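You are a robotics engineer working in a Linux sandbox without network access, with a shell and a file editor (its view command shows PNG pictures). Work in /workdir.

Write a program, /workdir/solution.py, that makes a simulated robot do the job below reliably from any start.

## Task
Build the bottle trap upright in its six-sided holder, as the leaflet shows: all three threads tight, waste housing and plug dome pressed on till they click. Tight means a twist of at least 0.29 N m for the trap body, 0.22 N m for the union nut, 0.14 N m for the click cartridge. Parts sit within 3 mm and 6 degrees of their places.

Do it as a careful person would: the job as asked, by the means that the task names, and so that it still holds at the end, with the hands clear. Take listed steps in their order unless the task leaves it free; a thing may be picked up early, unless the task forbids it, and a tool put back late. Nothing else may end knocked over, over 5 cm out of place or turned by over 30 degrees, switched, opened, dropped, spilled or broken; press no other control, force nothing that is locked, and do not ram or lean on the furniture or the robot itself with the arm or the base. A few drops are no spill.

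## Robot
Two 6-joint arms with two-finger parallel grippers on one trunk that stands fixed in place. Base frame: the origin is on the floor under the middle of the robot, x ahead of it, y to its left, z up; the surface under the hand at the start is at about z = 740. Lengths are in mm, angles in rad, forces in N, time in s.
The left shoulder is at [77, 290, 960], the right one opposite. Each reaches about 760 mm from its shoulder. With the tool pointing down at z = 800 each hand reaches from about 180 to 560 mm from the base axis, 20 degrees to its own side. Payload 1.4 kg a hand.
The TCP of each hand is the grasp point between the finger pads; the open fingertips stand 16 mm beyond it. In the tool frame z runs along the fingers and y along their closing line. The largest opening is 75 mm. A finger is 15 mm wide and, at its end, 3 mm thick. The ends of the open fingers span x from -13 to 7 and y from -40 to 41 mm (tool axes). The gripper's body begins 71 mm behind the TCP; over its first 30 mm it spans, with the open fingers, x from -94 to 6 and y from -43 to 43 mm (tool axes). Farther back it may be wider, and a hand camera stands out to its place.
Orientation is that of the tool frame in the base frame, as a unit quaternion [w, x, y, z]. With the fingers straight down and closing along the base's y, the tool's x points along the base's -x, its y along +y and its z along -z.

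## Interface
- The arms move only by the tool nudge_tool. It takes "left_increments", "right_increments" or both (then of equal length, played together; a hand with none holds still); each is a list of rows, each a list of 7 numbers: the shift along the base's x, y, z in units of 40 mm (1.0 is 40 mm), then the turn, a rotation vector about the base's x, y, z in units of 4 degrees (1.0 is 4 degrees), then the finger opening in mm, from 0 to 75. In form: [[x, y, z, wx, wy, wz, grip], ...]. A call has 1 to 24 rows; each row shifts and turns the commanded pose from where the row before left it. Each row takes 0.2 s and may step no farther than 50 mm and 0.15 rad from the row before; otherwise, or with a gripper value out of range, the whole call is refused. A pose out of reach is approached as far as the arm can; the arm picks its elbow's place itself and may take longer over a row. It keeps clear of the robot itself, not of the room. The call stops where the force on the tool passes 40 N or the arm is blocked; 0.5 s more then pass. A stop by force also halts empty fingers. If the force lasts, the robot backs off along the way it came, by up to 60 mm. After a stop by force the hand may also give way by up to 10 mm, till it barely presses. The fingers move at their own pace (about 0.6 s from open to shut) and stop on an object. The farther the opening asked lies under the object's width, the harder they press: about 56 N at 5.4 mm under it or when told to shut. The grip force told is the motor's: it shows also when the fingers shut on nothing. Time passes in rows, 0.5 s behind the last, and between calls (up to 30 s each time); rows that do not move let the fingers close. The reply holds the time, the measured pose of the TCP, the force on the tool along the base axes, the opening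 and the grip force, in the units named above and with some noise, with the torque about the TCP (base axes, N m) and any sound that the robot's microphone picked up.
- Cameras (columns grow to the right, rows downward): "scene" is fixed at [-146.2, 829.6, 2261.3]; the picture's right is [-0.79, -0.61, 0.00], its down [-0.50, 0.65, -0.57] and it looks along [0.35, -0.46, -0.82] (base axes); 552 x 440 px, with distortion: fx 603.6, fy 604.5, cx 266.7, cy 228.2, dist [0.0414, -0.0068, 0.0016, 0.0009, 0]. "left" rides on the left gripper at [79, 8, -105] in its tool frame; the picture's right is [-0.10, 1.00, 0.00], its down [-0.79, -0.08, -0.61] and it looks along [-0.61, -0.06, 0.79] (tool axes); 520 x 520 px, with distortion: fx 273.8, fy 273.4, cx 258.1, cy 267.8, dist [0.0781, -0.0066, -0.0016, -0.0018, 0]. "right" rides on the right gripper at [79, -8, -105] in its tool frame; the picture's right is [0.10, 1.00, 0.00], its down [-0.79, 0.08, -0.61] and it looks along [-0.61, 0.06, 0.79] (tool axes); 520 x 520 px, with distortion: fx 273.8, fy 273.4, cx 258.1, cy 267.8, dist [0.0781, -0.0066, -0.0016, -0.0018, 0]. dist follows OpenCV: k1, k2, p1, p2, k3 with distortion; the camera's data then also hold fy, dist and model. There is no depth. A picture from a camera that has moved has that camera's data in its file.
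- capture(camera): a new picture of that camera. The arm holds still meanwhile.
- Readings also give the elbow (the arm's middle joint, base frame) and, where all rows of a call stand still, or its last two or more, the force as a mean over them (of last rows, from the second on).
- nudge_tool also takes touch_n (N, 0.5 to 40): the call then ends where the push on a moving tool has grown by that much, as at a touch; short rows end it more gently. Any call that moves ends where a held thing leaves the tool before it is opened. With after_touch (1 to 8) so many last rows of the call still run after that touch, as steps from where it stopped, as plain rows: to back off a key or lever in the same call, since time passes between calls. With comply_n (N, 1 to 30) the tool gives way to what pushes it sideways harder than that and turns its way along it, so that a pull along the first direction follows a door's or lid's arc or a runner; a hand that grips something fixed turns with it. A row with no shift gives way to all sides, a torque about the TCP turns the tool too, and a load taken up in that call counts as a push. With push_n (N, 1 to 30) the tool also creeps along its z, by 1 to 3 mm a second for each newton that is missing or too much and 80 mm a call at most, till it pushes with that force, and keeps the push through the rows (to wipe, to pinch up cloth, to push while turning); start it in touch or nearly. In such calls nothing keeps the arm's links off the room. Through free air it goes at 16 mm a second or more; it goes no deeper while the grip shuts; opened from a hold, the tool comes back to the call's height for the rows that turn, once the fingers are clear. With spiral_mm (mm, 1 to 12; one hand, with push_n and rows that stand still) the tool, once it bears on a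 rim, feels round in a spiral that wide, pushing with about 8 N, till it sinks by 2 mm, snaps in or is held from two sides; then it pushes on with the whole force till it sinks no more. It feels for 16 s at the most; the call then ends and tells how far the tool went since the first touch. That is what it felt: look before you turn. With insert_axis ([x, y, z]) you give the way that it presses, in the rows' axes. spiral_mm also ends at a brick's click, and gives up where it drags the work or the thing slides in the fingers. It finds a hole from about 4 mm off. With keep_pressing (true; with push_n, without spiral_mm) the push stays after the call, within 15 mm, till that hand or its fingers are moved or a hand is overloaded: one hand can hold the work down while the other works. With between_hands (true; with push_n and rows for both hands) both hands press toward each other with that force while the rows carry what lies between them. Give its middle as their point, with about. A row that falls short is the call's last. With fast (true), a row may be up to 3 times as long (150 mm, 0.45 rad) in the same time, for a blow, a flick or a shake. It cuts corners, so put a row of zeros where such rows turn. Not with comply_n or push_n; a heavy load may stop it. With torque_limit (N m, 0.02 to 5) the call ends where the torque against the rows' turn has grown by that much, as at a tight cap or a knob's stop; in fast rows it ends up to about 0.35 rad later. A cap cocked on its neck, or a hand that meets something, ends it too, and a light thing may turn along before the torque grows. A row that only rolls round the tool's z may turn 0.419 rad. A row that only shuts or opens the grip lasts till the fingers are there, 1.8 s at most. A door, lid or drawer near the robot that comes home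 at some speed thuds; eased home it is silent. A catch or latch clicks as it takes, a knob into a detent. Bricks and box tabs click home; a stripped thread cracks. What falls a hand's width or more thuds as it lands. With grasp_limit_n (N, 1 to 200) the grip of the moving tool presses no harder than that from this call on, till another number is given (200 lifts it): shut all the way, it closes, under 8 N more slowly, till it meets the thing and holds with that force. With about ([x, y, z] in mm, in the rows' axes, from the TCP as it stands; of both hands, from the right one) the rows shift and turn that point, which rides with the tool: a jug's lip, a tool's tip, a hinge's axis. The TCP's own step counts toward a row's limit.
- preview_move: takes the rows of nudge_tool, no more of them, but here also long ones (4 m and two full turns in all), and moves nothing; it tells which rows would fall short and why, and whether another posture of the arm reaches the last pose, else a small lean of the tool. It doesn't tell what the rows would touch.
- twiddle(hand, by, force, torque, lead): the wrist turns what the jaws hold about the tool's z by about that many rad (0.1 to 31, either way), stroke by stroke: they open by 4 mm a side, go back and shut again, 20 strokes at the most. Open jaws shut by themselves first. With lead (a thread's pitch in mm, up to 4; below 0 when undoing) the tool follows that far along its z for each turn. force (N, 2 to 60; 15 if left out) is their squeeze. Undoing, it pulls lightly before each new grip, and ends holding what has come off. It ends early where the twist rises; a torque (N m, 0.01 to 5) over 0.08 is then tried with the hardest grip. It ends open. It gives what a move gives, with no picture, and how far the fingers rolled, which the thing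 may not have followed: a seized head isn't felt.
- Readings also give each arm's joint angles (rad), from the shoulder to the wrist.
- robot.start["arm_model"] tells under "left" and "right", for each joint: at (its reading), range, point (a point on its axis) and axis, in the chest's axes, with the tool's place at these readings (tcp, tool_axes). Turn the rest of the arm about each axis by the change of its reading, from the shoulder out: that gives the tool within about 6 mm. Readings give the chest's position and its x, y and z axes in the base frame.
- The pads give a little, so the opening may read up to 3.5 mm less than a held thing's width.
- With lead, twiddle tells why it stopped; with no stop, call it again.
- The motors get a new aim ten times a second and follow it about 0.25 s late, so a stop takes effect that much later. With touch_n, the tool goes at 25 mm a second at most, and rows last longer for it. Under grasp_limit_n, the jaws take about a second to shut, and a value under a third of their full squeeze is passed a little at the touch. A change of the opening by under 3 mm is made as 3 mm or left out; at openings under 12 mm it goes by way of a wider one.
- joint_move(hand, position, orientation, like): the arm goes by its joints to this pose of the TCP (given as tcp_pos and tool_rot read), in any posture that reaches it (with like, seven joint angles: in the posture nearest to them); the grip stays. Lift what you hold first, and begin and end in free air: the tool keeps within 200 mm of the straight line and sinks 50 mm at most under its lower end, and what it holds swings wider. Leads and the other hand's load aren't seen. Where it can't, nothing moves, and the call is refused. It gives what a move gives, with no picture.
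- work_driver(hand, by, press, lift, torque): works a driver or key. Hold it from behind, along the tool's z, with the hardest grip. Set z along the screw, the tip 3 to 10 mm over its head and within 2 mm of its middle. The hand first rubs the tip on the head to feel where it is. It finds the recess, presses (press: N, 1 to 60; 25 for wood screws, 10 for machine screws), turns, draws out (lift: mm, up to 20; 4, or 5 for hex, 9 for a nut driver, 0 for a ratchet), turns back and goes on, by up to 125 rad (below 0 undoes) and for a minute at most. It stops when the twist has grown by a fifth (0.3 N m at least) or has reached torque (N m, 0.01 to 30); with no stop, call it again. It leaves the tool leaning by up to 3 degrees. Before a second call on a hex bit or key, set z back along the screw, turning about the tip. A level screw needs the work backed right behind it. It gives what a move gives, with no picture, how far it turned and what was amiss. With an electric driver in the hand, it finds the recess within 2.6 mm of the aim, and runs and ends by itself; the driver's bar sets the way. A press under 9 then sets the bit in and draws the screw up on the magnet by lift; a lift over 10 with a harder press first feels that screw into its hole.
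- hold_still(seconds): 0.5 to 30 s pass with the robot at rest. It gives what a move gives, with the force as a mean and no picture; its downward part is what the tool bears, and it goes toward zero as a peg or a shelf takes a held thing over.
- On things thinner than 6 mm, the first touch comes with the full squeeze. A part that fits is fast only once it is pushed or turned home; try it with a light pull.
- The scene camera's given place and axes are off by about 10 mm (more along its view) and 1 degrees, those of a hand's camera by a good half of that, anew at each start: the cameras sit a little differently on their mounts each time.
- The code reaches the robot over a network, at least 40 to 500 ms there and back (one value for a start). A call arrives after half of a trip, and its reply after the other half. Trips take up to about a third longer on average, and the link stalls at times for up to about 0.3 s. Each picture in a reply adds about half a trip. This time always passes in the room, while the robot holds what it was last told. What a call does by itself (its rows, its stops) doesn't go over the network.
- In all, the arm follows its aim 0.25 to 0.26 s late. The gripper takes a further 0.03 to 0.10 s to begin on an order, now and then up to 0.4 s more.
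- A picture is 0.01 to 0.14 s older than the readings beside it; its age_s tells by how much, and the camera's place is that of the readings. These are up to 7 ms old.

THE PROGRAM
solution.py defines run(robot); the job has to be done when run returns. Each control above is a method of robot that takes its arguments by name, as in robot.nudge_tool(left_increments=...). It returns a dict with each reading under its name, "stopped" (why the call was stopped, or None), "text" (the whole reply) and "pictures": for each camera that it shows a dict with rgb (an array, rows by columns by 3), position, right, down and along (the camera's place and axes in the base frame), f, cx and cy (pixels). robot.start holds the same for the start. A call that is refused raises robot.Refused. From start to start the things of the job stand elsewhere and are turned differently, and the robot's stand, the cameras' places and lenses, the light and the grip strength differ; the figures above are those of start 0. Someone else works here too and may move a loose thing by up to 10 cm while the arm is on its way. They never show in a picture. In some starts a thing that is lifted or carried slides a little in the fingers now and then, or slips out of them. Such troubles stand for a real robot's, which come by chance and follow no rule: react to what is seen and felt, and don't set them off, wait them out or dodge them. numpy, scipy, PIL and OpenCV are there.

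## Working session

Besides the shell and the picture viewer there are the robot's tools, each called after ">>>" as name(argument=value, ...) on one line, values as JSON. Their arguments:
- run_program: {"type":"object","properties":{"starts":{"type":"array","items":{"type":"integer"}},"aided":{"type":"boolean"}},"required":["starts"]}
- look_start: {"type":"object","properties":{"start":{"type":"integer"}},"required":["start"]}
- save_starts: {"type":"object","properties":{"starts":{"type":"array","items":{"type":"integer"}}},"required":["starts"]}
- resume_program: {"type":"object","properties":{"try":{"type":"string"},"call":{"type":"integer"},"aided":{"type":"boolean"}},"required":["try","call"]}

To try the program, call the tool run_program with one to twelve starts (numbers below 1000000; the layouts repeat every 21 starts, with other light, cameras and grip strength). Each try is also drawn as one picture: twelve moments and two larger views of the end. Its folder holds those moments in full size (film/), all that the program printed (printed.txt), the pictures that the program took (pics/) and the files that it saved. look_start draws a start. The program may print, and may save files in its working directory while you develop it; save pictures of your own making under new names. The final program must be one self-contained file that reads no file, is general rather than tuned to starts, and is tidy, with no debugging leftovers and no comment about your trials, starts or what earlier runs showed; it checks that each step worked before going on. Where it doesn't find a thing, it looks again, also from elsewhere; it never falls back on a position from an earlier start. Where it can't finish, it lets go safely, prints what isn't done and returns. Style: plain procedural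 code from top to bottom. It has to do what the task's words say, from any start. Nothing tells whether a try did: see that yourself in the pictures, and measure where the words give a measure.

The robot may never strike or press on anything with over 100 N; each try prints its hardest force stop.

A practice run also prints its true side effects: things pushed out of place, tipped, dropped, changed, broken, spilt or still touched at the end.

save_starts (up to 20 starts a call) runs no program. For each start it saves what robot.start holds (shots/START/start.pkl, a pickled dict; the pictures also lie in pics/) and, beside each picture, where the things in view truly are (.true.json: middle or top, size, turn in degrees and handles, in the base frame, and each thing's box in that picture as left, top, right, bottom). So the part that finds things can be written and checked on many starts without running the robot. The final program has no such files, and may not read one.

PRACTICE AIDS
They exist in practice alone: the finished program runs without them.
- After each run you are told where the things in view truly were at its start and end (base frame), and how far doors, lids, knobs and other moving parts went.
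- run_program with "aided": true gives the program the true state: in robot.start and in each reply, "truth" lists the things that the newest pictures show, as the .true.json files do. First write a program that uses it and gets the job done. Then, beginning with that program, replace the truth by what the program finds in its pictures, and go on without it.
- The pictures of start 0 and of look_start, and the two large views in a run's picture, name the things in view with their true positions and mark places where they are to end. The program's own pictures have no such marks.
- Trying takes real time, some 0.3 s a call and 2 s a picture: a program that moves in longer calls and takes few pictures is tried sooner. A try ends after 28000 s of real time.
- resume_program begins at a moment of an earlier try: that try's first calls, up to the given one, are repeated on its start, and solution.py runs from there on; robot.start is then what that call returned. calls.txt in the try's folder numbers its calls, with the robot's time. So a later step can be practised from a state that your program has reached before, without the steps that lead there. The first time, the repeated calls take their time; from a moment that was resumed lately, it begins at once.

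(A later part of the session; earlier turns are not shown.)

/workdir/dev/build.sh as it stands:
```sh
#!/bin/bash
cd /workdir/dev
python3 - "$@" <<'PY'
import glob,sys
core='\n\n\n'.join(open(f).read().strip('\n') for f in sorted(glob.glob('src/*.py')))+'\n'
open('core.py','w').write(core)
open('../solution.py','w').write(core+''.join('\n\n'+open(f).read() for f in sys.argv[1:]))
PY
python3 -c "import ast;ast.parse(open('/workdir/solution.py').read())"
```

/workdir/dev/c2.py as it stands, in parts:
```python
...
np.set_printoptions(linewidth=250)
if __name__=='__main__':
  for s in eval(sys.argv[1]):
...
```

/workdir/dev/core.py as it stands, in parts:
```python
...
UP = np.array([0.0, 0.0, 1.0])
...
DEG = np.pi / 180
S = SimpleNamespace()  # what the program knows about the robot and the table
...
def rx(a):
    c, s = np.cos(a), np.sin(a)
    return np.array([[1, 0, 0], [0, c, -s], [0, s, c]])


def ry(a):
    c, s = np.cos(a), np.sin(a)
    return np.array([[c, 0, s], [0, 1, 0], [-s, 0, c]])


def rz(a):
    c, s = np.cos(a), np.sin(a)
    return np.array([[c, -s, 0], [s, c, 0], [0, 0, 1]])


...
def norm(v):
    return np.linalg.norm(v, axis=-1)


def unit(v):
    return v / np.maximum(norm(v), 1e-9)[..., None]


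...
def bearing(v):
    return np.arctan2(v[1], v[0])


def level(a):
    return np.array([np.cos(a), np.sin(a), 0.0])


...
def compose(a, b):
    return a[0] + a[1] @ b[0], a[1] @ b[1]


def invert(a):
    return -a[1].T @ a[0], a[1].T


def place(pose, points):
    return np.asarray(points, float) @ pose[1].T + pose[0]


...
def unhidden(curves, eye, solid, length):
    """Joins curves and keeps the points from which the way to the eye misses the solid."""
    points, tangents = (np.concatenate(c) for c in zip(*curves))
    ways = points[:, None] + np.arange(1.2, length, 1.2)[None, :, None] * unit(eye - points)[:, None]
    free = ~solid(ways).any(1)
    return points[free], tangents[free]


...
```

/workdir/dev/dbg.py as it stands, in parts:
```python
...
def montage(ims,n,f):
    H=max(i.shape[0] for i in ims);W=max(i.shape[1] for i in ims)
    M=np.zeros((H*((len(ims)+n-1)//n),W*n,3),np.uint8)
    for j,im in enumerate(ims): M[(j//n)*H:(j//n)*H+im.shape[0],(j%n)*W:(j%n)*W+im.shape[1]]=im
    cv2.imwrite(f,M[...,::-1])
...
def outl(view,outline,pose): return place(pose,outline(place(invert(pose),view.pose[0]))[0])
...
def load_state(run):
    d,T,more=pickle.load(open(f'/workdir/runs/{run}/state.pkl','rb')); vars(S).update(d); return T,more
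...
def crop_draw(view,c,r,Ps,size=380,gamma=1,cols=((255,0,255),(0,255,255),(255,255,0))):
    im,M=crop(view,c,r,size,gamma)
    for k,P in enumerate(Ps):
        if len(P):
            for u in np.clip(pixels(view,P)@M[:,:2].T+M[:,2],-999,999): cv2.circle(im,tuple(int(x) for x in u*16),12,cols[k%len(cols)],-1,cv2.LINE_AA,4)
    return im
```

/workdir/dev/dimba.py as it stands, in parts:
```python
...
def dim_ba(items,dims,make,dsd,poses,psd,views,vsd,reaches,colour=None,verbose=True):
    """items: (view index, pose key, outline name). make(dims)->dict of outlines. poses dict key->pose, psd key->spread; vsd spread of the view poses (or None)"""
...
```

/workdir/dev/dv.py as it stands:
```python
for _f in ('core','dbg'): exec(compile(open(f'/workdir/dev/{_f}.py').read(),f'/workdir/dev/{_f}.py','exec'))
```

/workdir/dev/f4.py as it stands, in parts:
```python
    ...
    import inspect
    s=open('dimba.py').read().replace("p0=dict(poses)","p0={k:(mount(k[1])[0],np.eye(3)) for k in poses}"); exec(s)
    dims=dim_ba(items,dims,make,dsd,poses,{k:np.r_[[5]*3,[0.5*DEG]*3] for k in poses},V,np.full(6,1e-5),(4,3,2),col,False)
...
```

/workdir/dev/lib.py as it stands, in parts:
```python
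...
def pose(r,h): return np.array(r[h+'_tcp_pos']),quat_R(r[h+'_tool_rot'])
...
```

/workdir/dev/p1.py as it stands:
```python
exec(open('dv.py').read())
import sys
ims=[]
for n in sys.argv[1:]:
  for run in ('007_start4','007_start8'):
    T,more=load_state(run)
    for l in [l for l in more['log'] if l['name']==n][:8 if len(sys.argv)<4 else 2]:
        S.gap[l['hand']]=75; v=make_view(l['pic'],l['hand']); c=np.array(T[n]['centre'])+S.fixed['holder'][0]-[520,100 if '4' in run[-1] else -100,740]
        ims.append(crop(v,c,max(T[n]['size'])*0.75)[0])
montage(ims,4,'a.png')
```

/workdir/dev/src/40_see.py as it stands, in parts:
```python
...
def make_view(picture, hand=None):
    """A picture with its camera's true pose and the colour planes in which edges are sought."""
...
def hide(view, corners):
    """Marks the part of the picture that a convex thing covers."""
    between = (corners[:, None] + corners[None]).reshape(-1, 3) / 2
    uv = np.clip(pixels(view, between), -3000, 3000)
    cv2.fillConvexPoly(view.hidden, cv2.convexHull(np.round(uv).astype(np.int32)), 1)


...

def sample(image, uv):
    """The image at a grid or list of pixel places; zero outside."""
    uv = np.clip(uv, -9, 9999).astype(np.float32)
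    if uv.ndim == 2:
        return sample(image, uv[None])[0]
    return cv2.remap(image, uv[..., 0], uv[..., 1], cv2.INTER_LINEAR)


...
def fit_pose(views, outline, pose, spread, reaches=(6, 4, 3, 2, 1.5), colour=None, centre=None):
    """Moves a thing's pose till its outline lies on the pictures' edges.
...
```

View /workdir/dev/b.png

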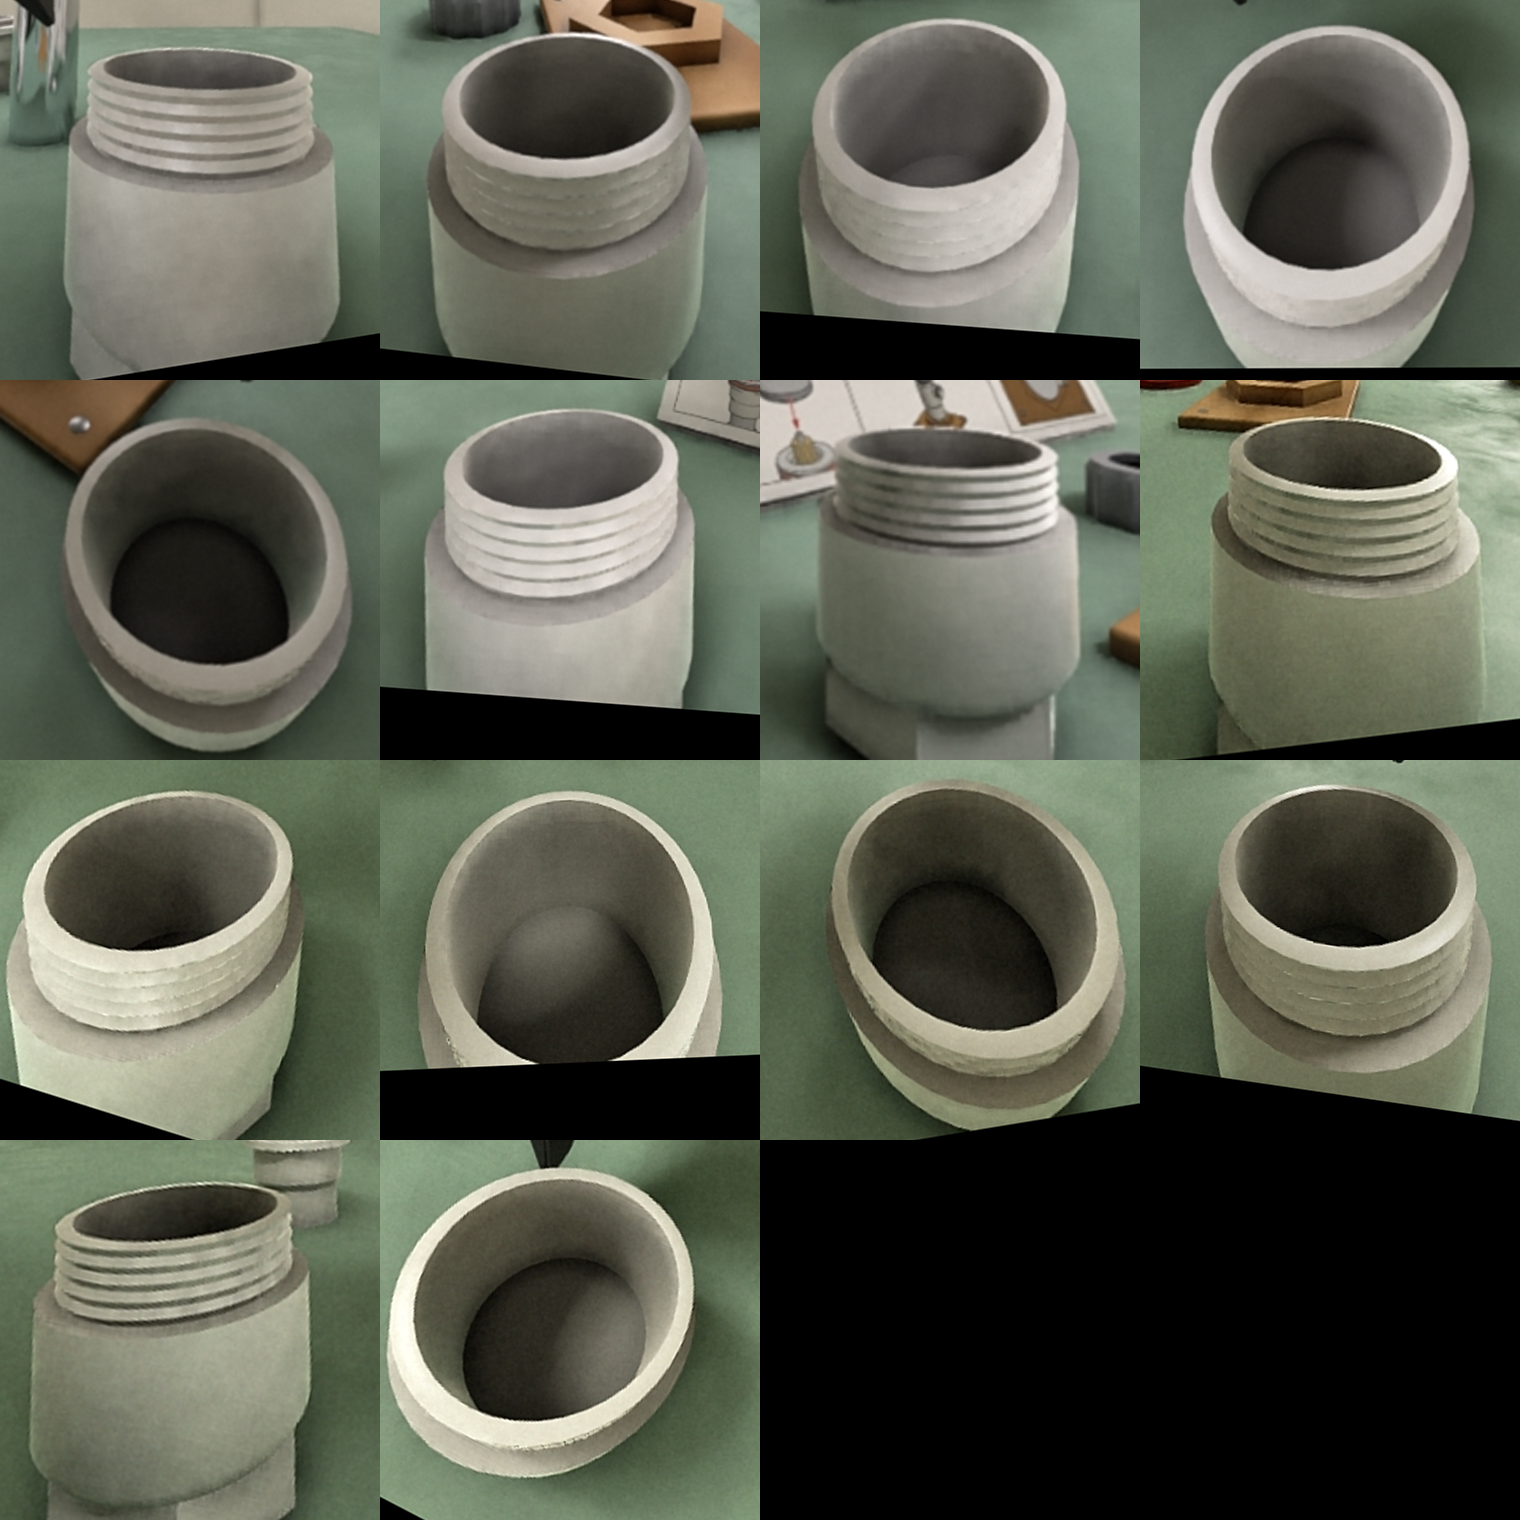

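View /workdir/dev/a.png

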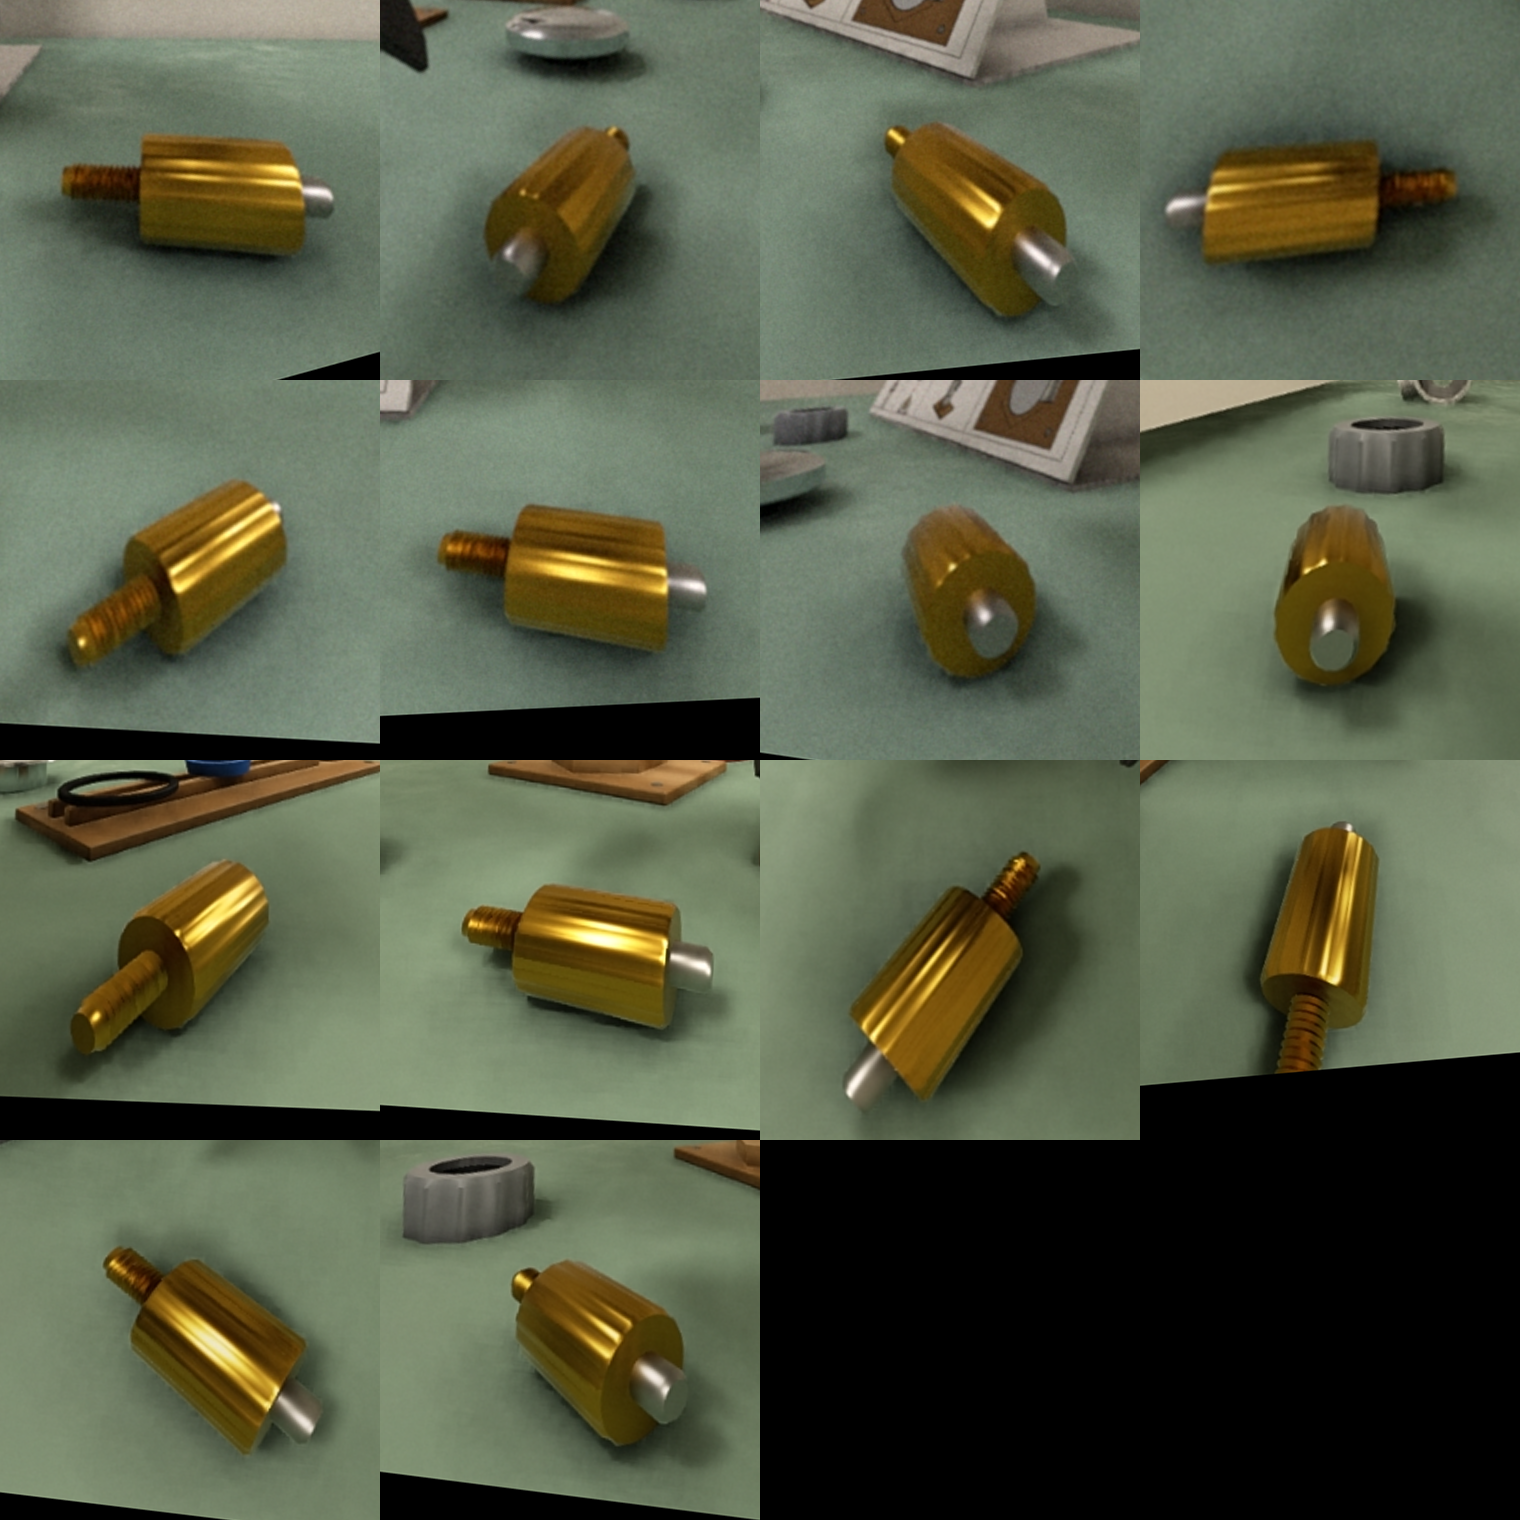

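```bash
cd /workdir/dev; export OMP_NUM_THREADS=1; python3 p1.py housing strainer; cp a.png b.png; python3 p1.py nut dome tube washer seal; python3 - <<'E'
import cv2
a=cv2.imread('/workdir/dev/a.png'); cv2.imwrite('/workdir/dev/a.png',cv2.resize(a,None,fx=.8,fy=.8,interpolation=cv2.INTER_AREA))
E
```

```text
(no output)
```

View /workdir/dev/b.png

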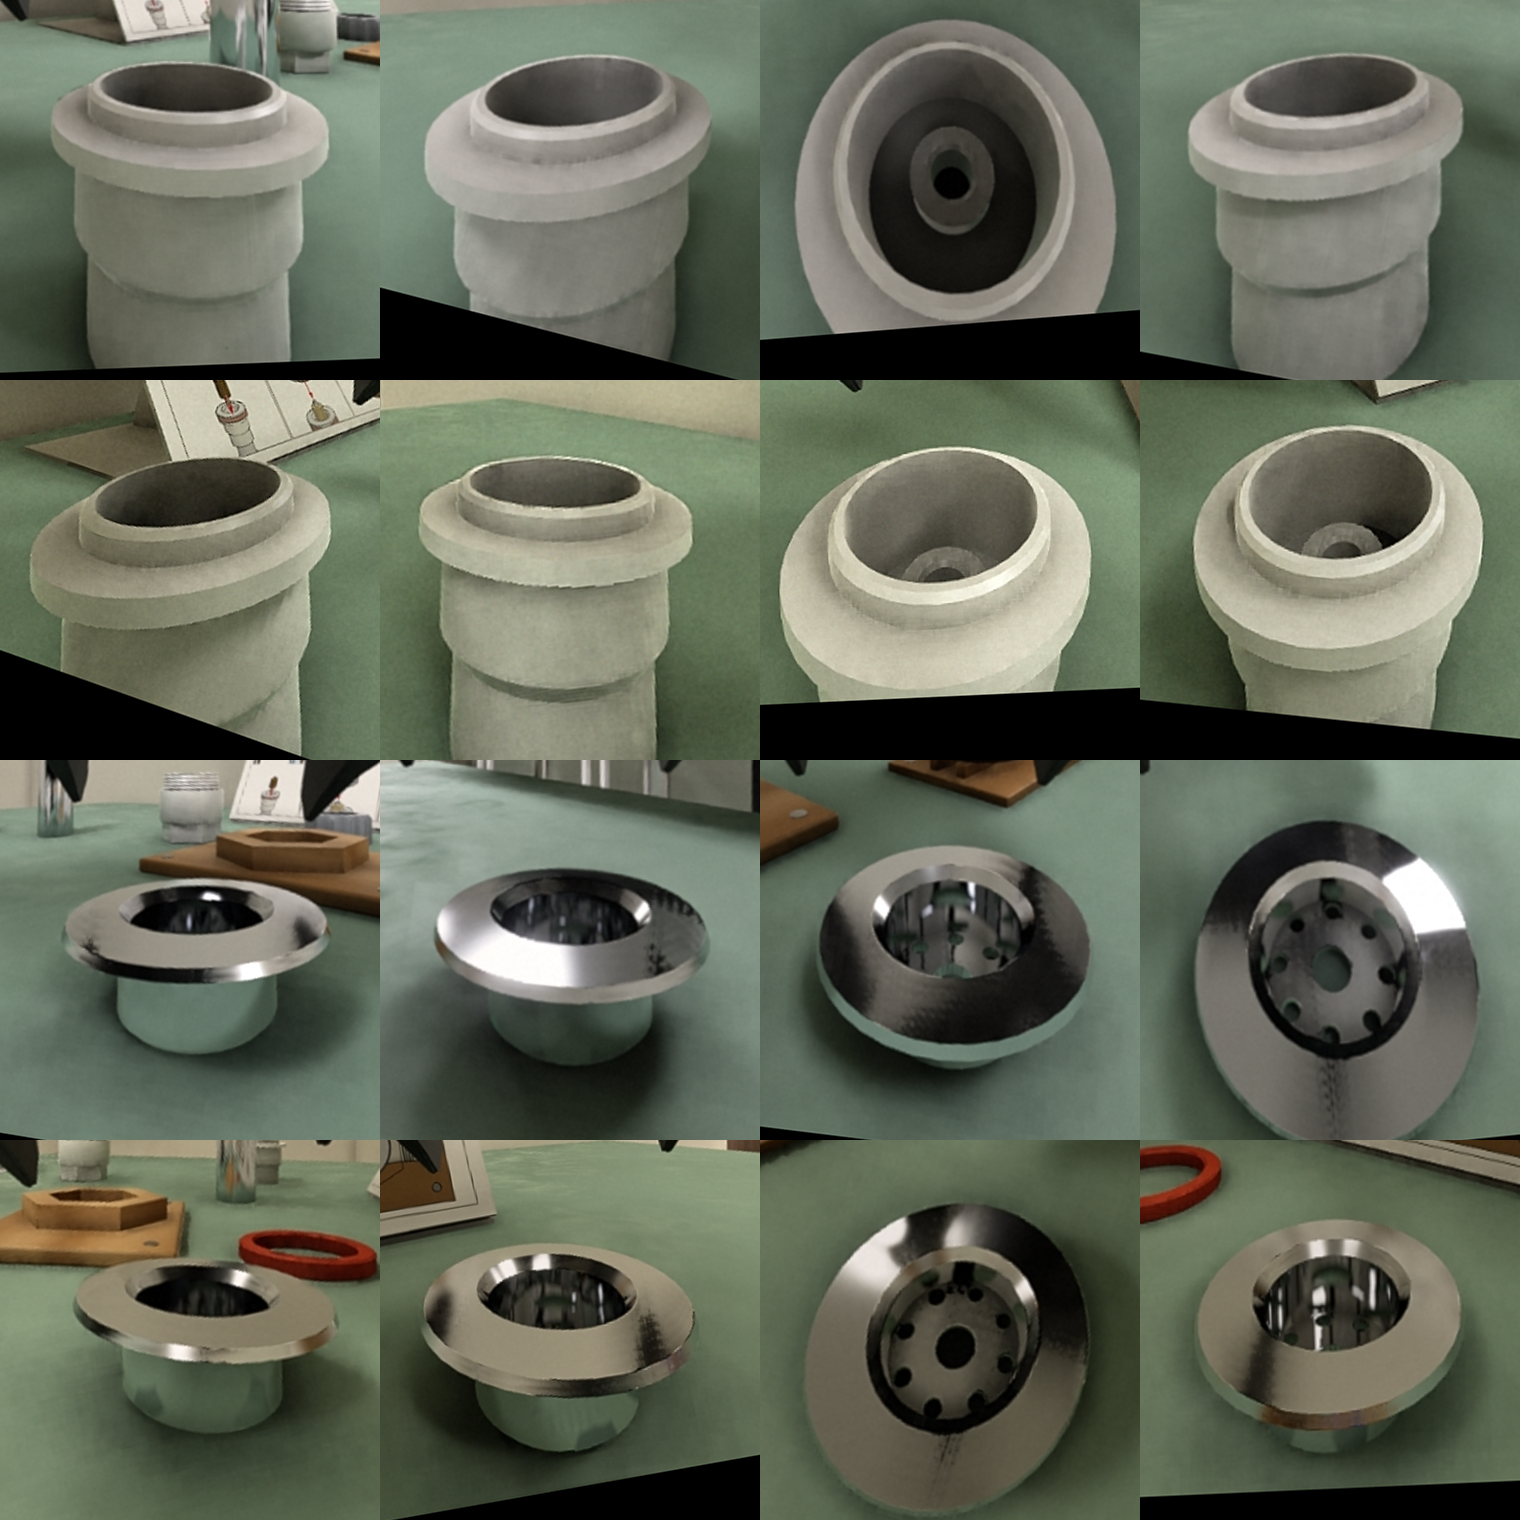

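View /workdir/dev/a.png

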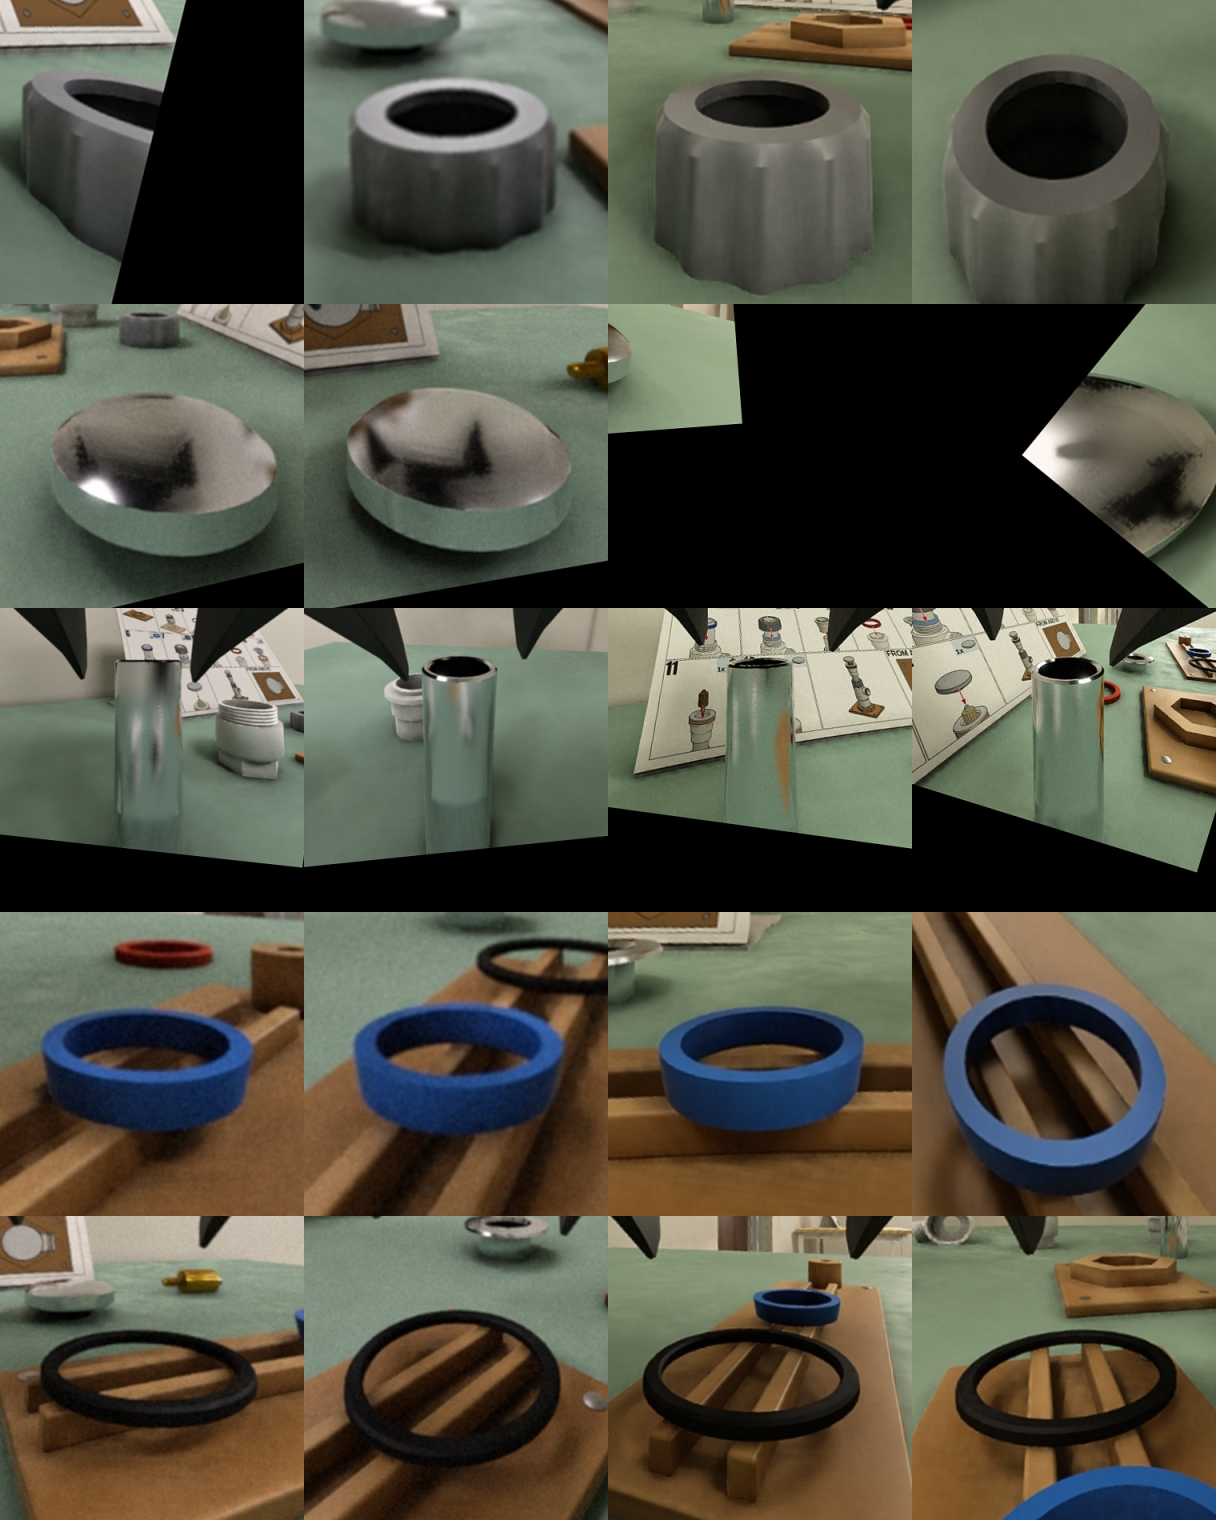

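```bash
cd /workdir/dev; export OMP_NUM_THREADS=1
cat > src/45_shapes.py <<'E'
# ---------------------------------------------------------------- turned shapes

def turned(profile, pose=(np.zeros(3), np.eye(3))):
    """A solid of revolution from its profile: corners (radius, height, shows as a crease), counter-clockwise."""
    profile = np.array(profile, float)
    section = np.zeros((int(5 * profile[:, 1].max()) + 12, int(5 * profile[:, 0].max()) + 7), np.uint8)
    cv2.fillPoly(section, [np.round(80 * (profile[:, :2] + [0, 1])).astype(np.int32)], 1, shift=4)
    return SimpleNamespace(profile=profile, pose=pose, section=cv2.erode(section, np.ones((4, 4), np.uint8)))


def shifted(pieces, pose):
    return [SimpleNamespace(**{**vars(piece), "pose": compose(pose, piece.pose)}) for piece in pieces]


def inside(pieces, points):
    found = np.zeros(points.shape[:-1], bool)
    for piece in pieces:
        local = (points - piece.pose[0]) @ piece.pose[1]
        uv = 5 * np.stack([np.hypot(local[..., 0], local[..., 1]), local[..., 2] + 1], -1)
        found |= sample(piece.section, uv, cv2.INTER_NEAREST) > 0
    return found


def turned_edges(piece, eye, spacing):
    """Points and directions along the rims and flanks of a turned piece that may show from the eye."""
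    eye = place(invert(piece.pose), eye)
    toward, far = bearing(eye), np.hypot(*eye[:2])
    corners = piece.profile[:, :2]
    sides = np.roll(corners, -1, 0) - corners
    normals = unit(sides[:, ::-1] * [1, -1])
    points, tangents = [np.zeros((0, 3))], [np.zeros((0, 3))]
    for k, (radius, height, crease) in enumerate(piece.profile):
        if radius > 1:
            angles = np.linspace(-np.pi, np.pi, 2 * int(np.pi * radius / spacing) + 6, endpoint=False)
            sight = unit(np.c_[far * np.cos(angles) - radius, far * np.sin(angles), 0 * angles + eye[2] - height])[:, ::2]
            before, after = sight @ normals[k - 1], sight @ normals[k]
            rim = (before * after < 0) & (normals[k - 1] @ sides[k] < 0)
            shows = rim | (np.minimum(before, after) > 0.12) & bool(crease)
            ways = np.c_[np.cos(angles + toward), np.sin(angles + toward), 0 * angles][shows]
            points.append(radius * ways + [0, 0, height])
            tangents.append(np.cross(UP, ways) * np.where(before > 0, -1, 1)[shows, None])
        if normals[k, 0] > 0.05 and norm(sides[k]) > 2.5:
            cosine = (radius - normals[k, 1] * (eye[2] - height) / normals[k, 0]) / max(far, 1e-6)
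            count = int(norm(sides[k]) / spacing) + 1
            for side in (1, -1) if abs(cosine) < 1 else ():
                plane = np.array([level(toward + side * np.arccos(cosine)), UP])
                points.append((corners[k] + sides[k] * (np.arange(count)[:, None] + 0.5) / count) @ plane)
                tangents.append(np.tile(-side * unit(sides[k]) @ plane, (count, 1)))
    return place(piece.pose, np.vstack(points)), np.vstack(tangents) @ piece.pose[1].T


def outline_of(pieces, screens=(), spacing=3.0):
    """The outline of some turned pieces, less what they and the screening pieces hide."""
    def outline(eye):
        curves = [turned_edges(piece, eye, spacing) for piece in pieces]
        return unhidden(curves, eye, lambda points: inside([*pieces, *screens], points), 80)
    return outline
E
python3 - <<'E'
p='/workdir/dev/src/40_see.py'; s=open(p).read()
s=s.replace('''def sample(image, uv):''','''def sample(image, uv, blend=cv2.INTER_LINEAR):''').replace('return sample(image, uv[None])[0]','return sample(image, uv[None], blend)[0]').replace('uv[..., 1], cv2.INTER_LINEAR)','uv[..., 1], blend)')
open(p,'w').write(s)
E
./build.sh
cat > p2.py <<'E'
exec(open('dv.py').read()); exec(open('dimba.py').read())
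import sys,re
SPEC={
'cup':("(0,12,0),(22,12,0),(28,a=17,0),(28,b=45,1),(r=24.3,b,0),(r,c=56.5,0),(s=23,58,0),(i=21,58,1),(i,15,0),(0,15,0)",),
'body':("(j=25.5,0,1),(R=29.7,0,1),(R,a=16,0),(r=28.3,a,0),(r,b=54,1),(s=26,c=56,1),(n=20.5,c,0),(n,d=70.5,0),(m=19.3,72,0),(i=17,72,1),(i,20,0),(j,20,0)","(k=12.5,20,0),(o=15.5,20,0),(o,l=47,1),(k,l,1)"),
'tube':("(i=14,0,0),(16,0,1),(16,a=99,0),(15.4,100,0),(i,100,1)",),
'washer':("(j=16.5,0,1),(a=19,0,1),(r=20.5,8,1),(i=16.5,8,1)",),
'nut':("(21.5,0,0),(r=25.5,0,1),(r,a=21.5,0),(s=24,24,1),(i=17,24,1),(i,21,0),(21.5,21,0)",),
'housing':("(16.5,0,0),(a=21,0,1),(a,b=19,0),(c=23.5,d=21,0),(c,e=39,0),(29,e,0),(29,f=44,1),(g=20.5,f,0),(g,h=48,0),(k=19.8,49,0),(i=18,49,1),(i,20,0),(16.5,20,0)",),
'gasket':("(i=22,0,0),(29,0,1),(29,h=8,1),(i,h,1)",),
'strainer':("(4.5,0,0),(16,0,0),(a=17.5,1.5,0),(a,b=17,0),(30,b,0),(c=29.3,d=19.5,1),(e=17,22,1),(f=15,g=20,1),(f,2,0),(4.5,2,0)",),
'dome':("(0,0,0),(s=15,0,0),(s,a=8,0),(29,a,0),(29,b=15,1),(22,c=18,0),(12,d=20.8,0),(0,22,0)",),
'cartridge':("(0,0,0),(3,0,0),(s=3.9,1,0),(s,a=18,0),(r=10.9,a,1),(r,b=50,1),(p=4,b,0),(p,57.3,0),(3.3,58,0),(0,58,0)",),
'seal':("(i=25.5,1,0),(26.5,0,0),(29,0,0),(r=30,1,0),(r,3,0),(a=29,4,0),(b=26.5,4,0),(i,3,0)",),
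}
def parse(n):
    d={}; ex=[]
    for s in SPEC[n]:
        d.update({k:float(v) for k,v in re.findall(r'([a-zA-Z])=([\d.]+)',s)}); ex.append(re.sub(r'=[\d.]+','',s))
    if n=='body': d['z']=36.
    def pieces(d):
        P=[turned(eval(ex[0],dict(d)))]
        if n=='body': P.append(turned(eval(ex[1],dict(d)),(np.array([0,0,d['z']]),ry(np.pi/2))))
        return P
    return d,pieces
if __name__=='__main__':
  ims=[]
  for n in sys.argv[1:]:
    d,pieces=parse(n); V=[];items=[];poses={};psd={}
    for run in ('007_start4','007_start8'):
        T,more=load_state(run); t=T[n]; vs=[]
        for l in [l for l in more['log'] if l['name']==n]:
            S.gap[l['hand']]=75; vs.append(make_view(l['pic'],l['hand']))
        c=np.array(t['centre'])+S.fixed['holder'][0]-[520,100 if '4' in run[-1] else -100,740]; O=outline_of(pieces(d),spacing=5); best=None
        if n=='body': C=[(c+[0,0,4]-R@[8,0,36],R) for a in np.arange(0,6.28,.3) for b in (1,-1) for R in [rz(a)@rx(np.pi/2)@ry(0)@rz(-.35 if b>0 else np.pi+.35)]]; sp=[6,6,2,.05,.05,.2]
        elif n=='cartridge': C=[(c-R@[0,0,29],R) for a in np.arange(0,6.28,.3) for R in [rz(a)@rx(np.pi/2)]]; sp=[6,6,2,.01,.01,.2]
        else: C=[(c-[dx,dy,t['size'][2]/2],np.eye(3)) for dx in (-6,0,6) for dy in (-6,0,6)]; sp=[6,6,1,.002,.002,.001]
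        best=max((fit_pose(vs[:4],O,p,sp,(14,9,6,4,3)) for p in C),key=lambda f:f.support)
        print(n,run,'support %.2f'%best.support,best.pose[0]-c,t['yaw'],best.pose[1][:,2],best.pose[1][:,0])
        if best.support<0.15: continue
        poses[run]=best.pose; psd[run]=np.array([3,3,1]+([.05]*3 if n in('body','cartridge') else [.002]*3))
        for v in vs: items.append((len(V),run,n)); V.append(v)
    d=dim_ba(items,d,lambda d:{n:outline_of(pieces(d))},{k:1.5 for k in d},poses,psd,V,np.r_[[1.2]*3,[.3*DEG]*3],(6,4,3,3,2,2,1.5,1.5))
    if n in('body','cartridge'): print([(p[0],p[1]) for p in poses.values()])
    h=pieces(d)[0].profile[:,1].max()
    for i in np.linspace(0,len(V)-1,4).astype(int):
        v=V[i]; p=poses[items[i][1]]; ims.append(crop_draw(v,place(p,[0,0,h/2]),max(T[n]['size'])*.72,[outl(v,outline_of(pieces(d)),p)]))
  montage(ims,4,'a.png')
E
time python3 p2.py cup body housing cartridge
```

```text
cup 007_start4 support 0.27 [  0.95   3.01 -30.74] -92.0 [0. 0. 1.] [ 1.  0. -0.]
cup 007_start8 support 0.28 [ -2.12   1.38 -31.3 ] 176.0 [0. 0. 1.] [ 1. -0. -0.]
res 0.251 {'a': 18.96, 'b': 44.04, 'r': 24.47, 'c': 57.47, 's': 21.81, 'i': 21.27}
body 007_start4 support 0.36 [ 34.24 -16.97   1.4 ] -132.0 [-0.74  0.67 -0.02] [-0.65 -0.72 -0.24]
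body 007_start8 support 0.31 [  7.92 -36.05   2.29] -176.0 [-0.08  1.   -0.04] [-0.96 -0.09 -0.26]
res 0.173 {'j': 26.12, 'R': 29.74, 'a': 14.04, 'r': 28.15, 'b': 53.0, 's': 25.02, 'c': 56.03, 'n': 20.51, 'd': 69.79, 'm': 19.63, 'i': 17.66, 'k': 13.2, 'o': 15.78, 'l': 47.08, 'z': 34.85}
[(array([402.24, 316.64, 768.39]), array([[-0.64, -0.19, -0.74],
       [-0.73, -0.16,  0.67],
       [-0.25,  0.97, -0.04]])), (array([330.12, 196.64, 769.39]), array([[-0.97, -0.24, -0.08],
       [-0.08,  0.02,  1.  ],
       [-0.24,  0.97, -0.04]]))]
housing 007_start4 support 0.28 [  1.47  -0.74 -25.61] -172.0 [ 0. -0.  1.] [ 1.  0. -0.]
housing 007_start8 support 0.28 [ -4.03   2.17 -29.16] 34.0 [0. 0. 1.] [ 1. -0. -0.]
res 0.165 {'a': 21.08, 'b': 19.35, 'c': 24.07, 'd': 22.05, 'e': 40.0, 'f': 44.05, 'g': 21.55, 'h': 47.19, 'k': 18.69, 'i': 18.63}
cartridge 007_start4 support 0.40 [ 5.69 28.24 -0.43] 82.0 [-0.15 -0.99  0.01] [ 0.99 -0.15  0.  ]
cartridge 007_start8 support 0.46 [-5.12 27.3   0.32] 105.0 [ 0.26 -0.97  0.  ] [ 0.97  0.26 -0.  ]
res 0.389 {'s': 3.73, 'a': 18.36, 'r': 10.82, 'b': 49.71, 'p': 4.1}
[(array([ 635.65, -184.44,  750.42]), array([[ 0.99,  0.  , -0.15],
       [-0.15,  0.02, -0.99],
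       [ 0.  ,  1.  ,  0.02]])), (array([ 330.02, -178.9 ,  751.6 ]), array([[ 0.96, -0.  ,  0.26],
       [ 0.26,  0.  , -0.96],
       [-0.  ,  1.  ,  0.  ]]))]
real	0m17.543s
user	0m17.399s
sys	0m0.156s
```

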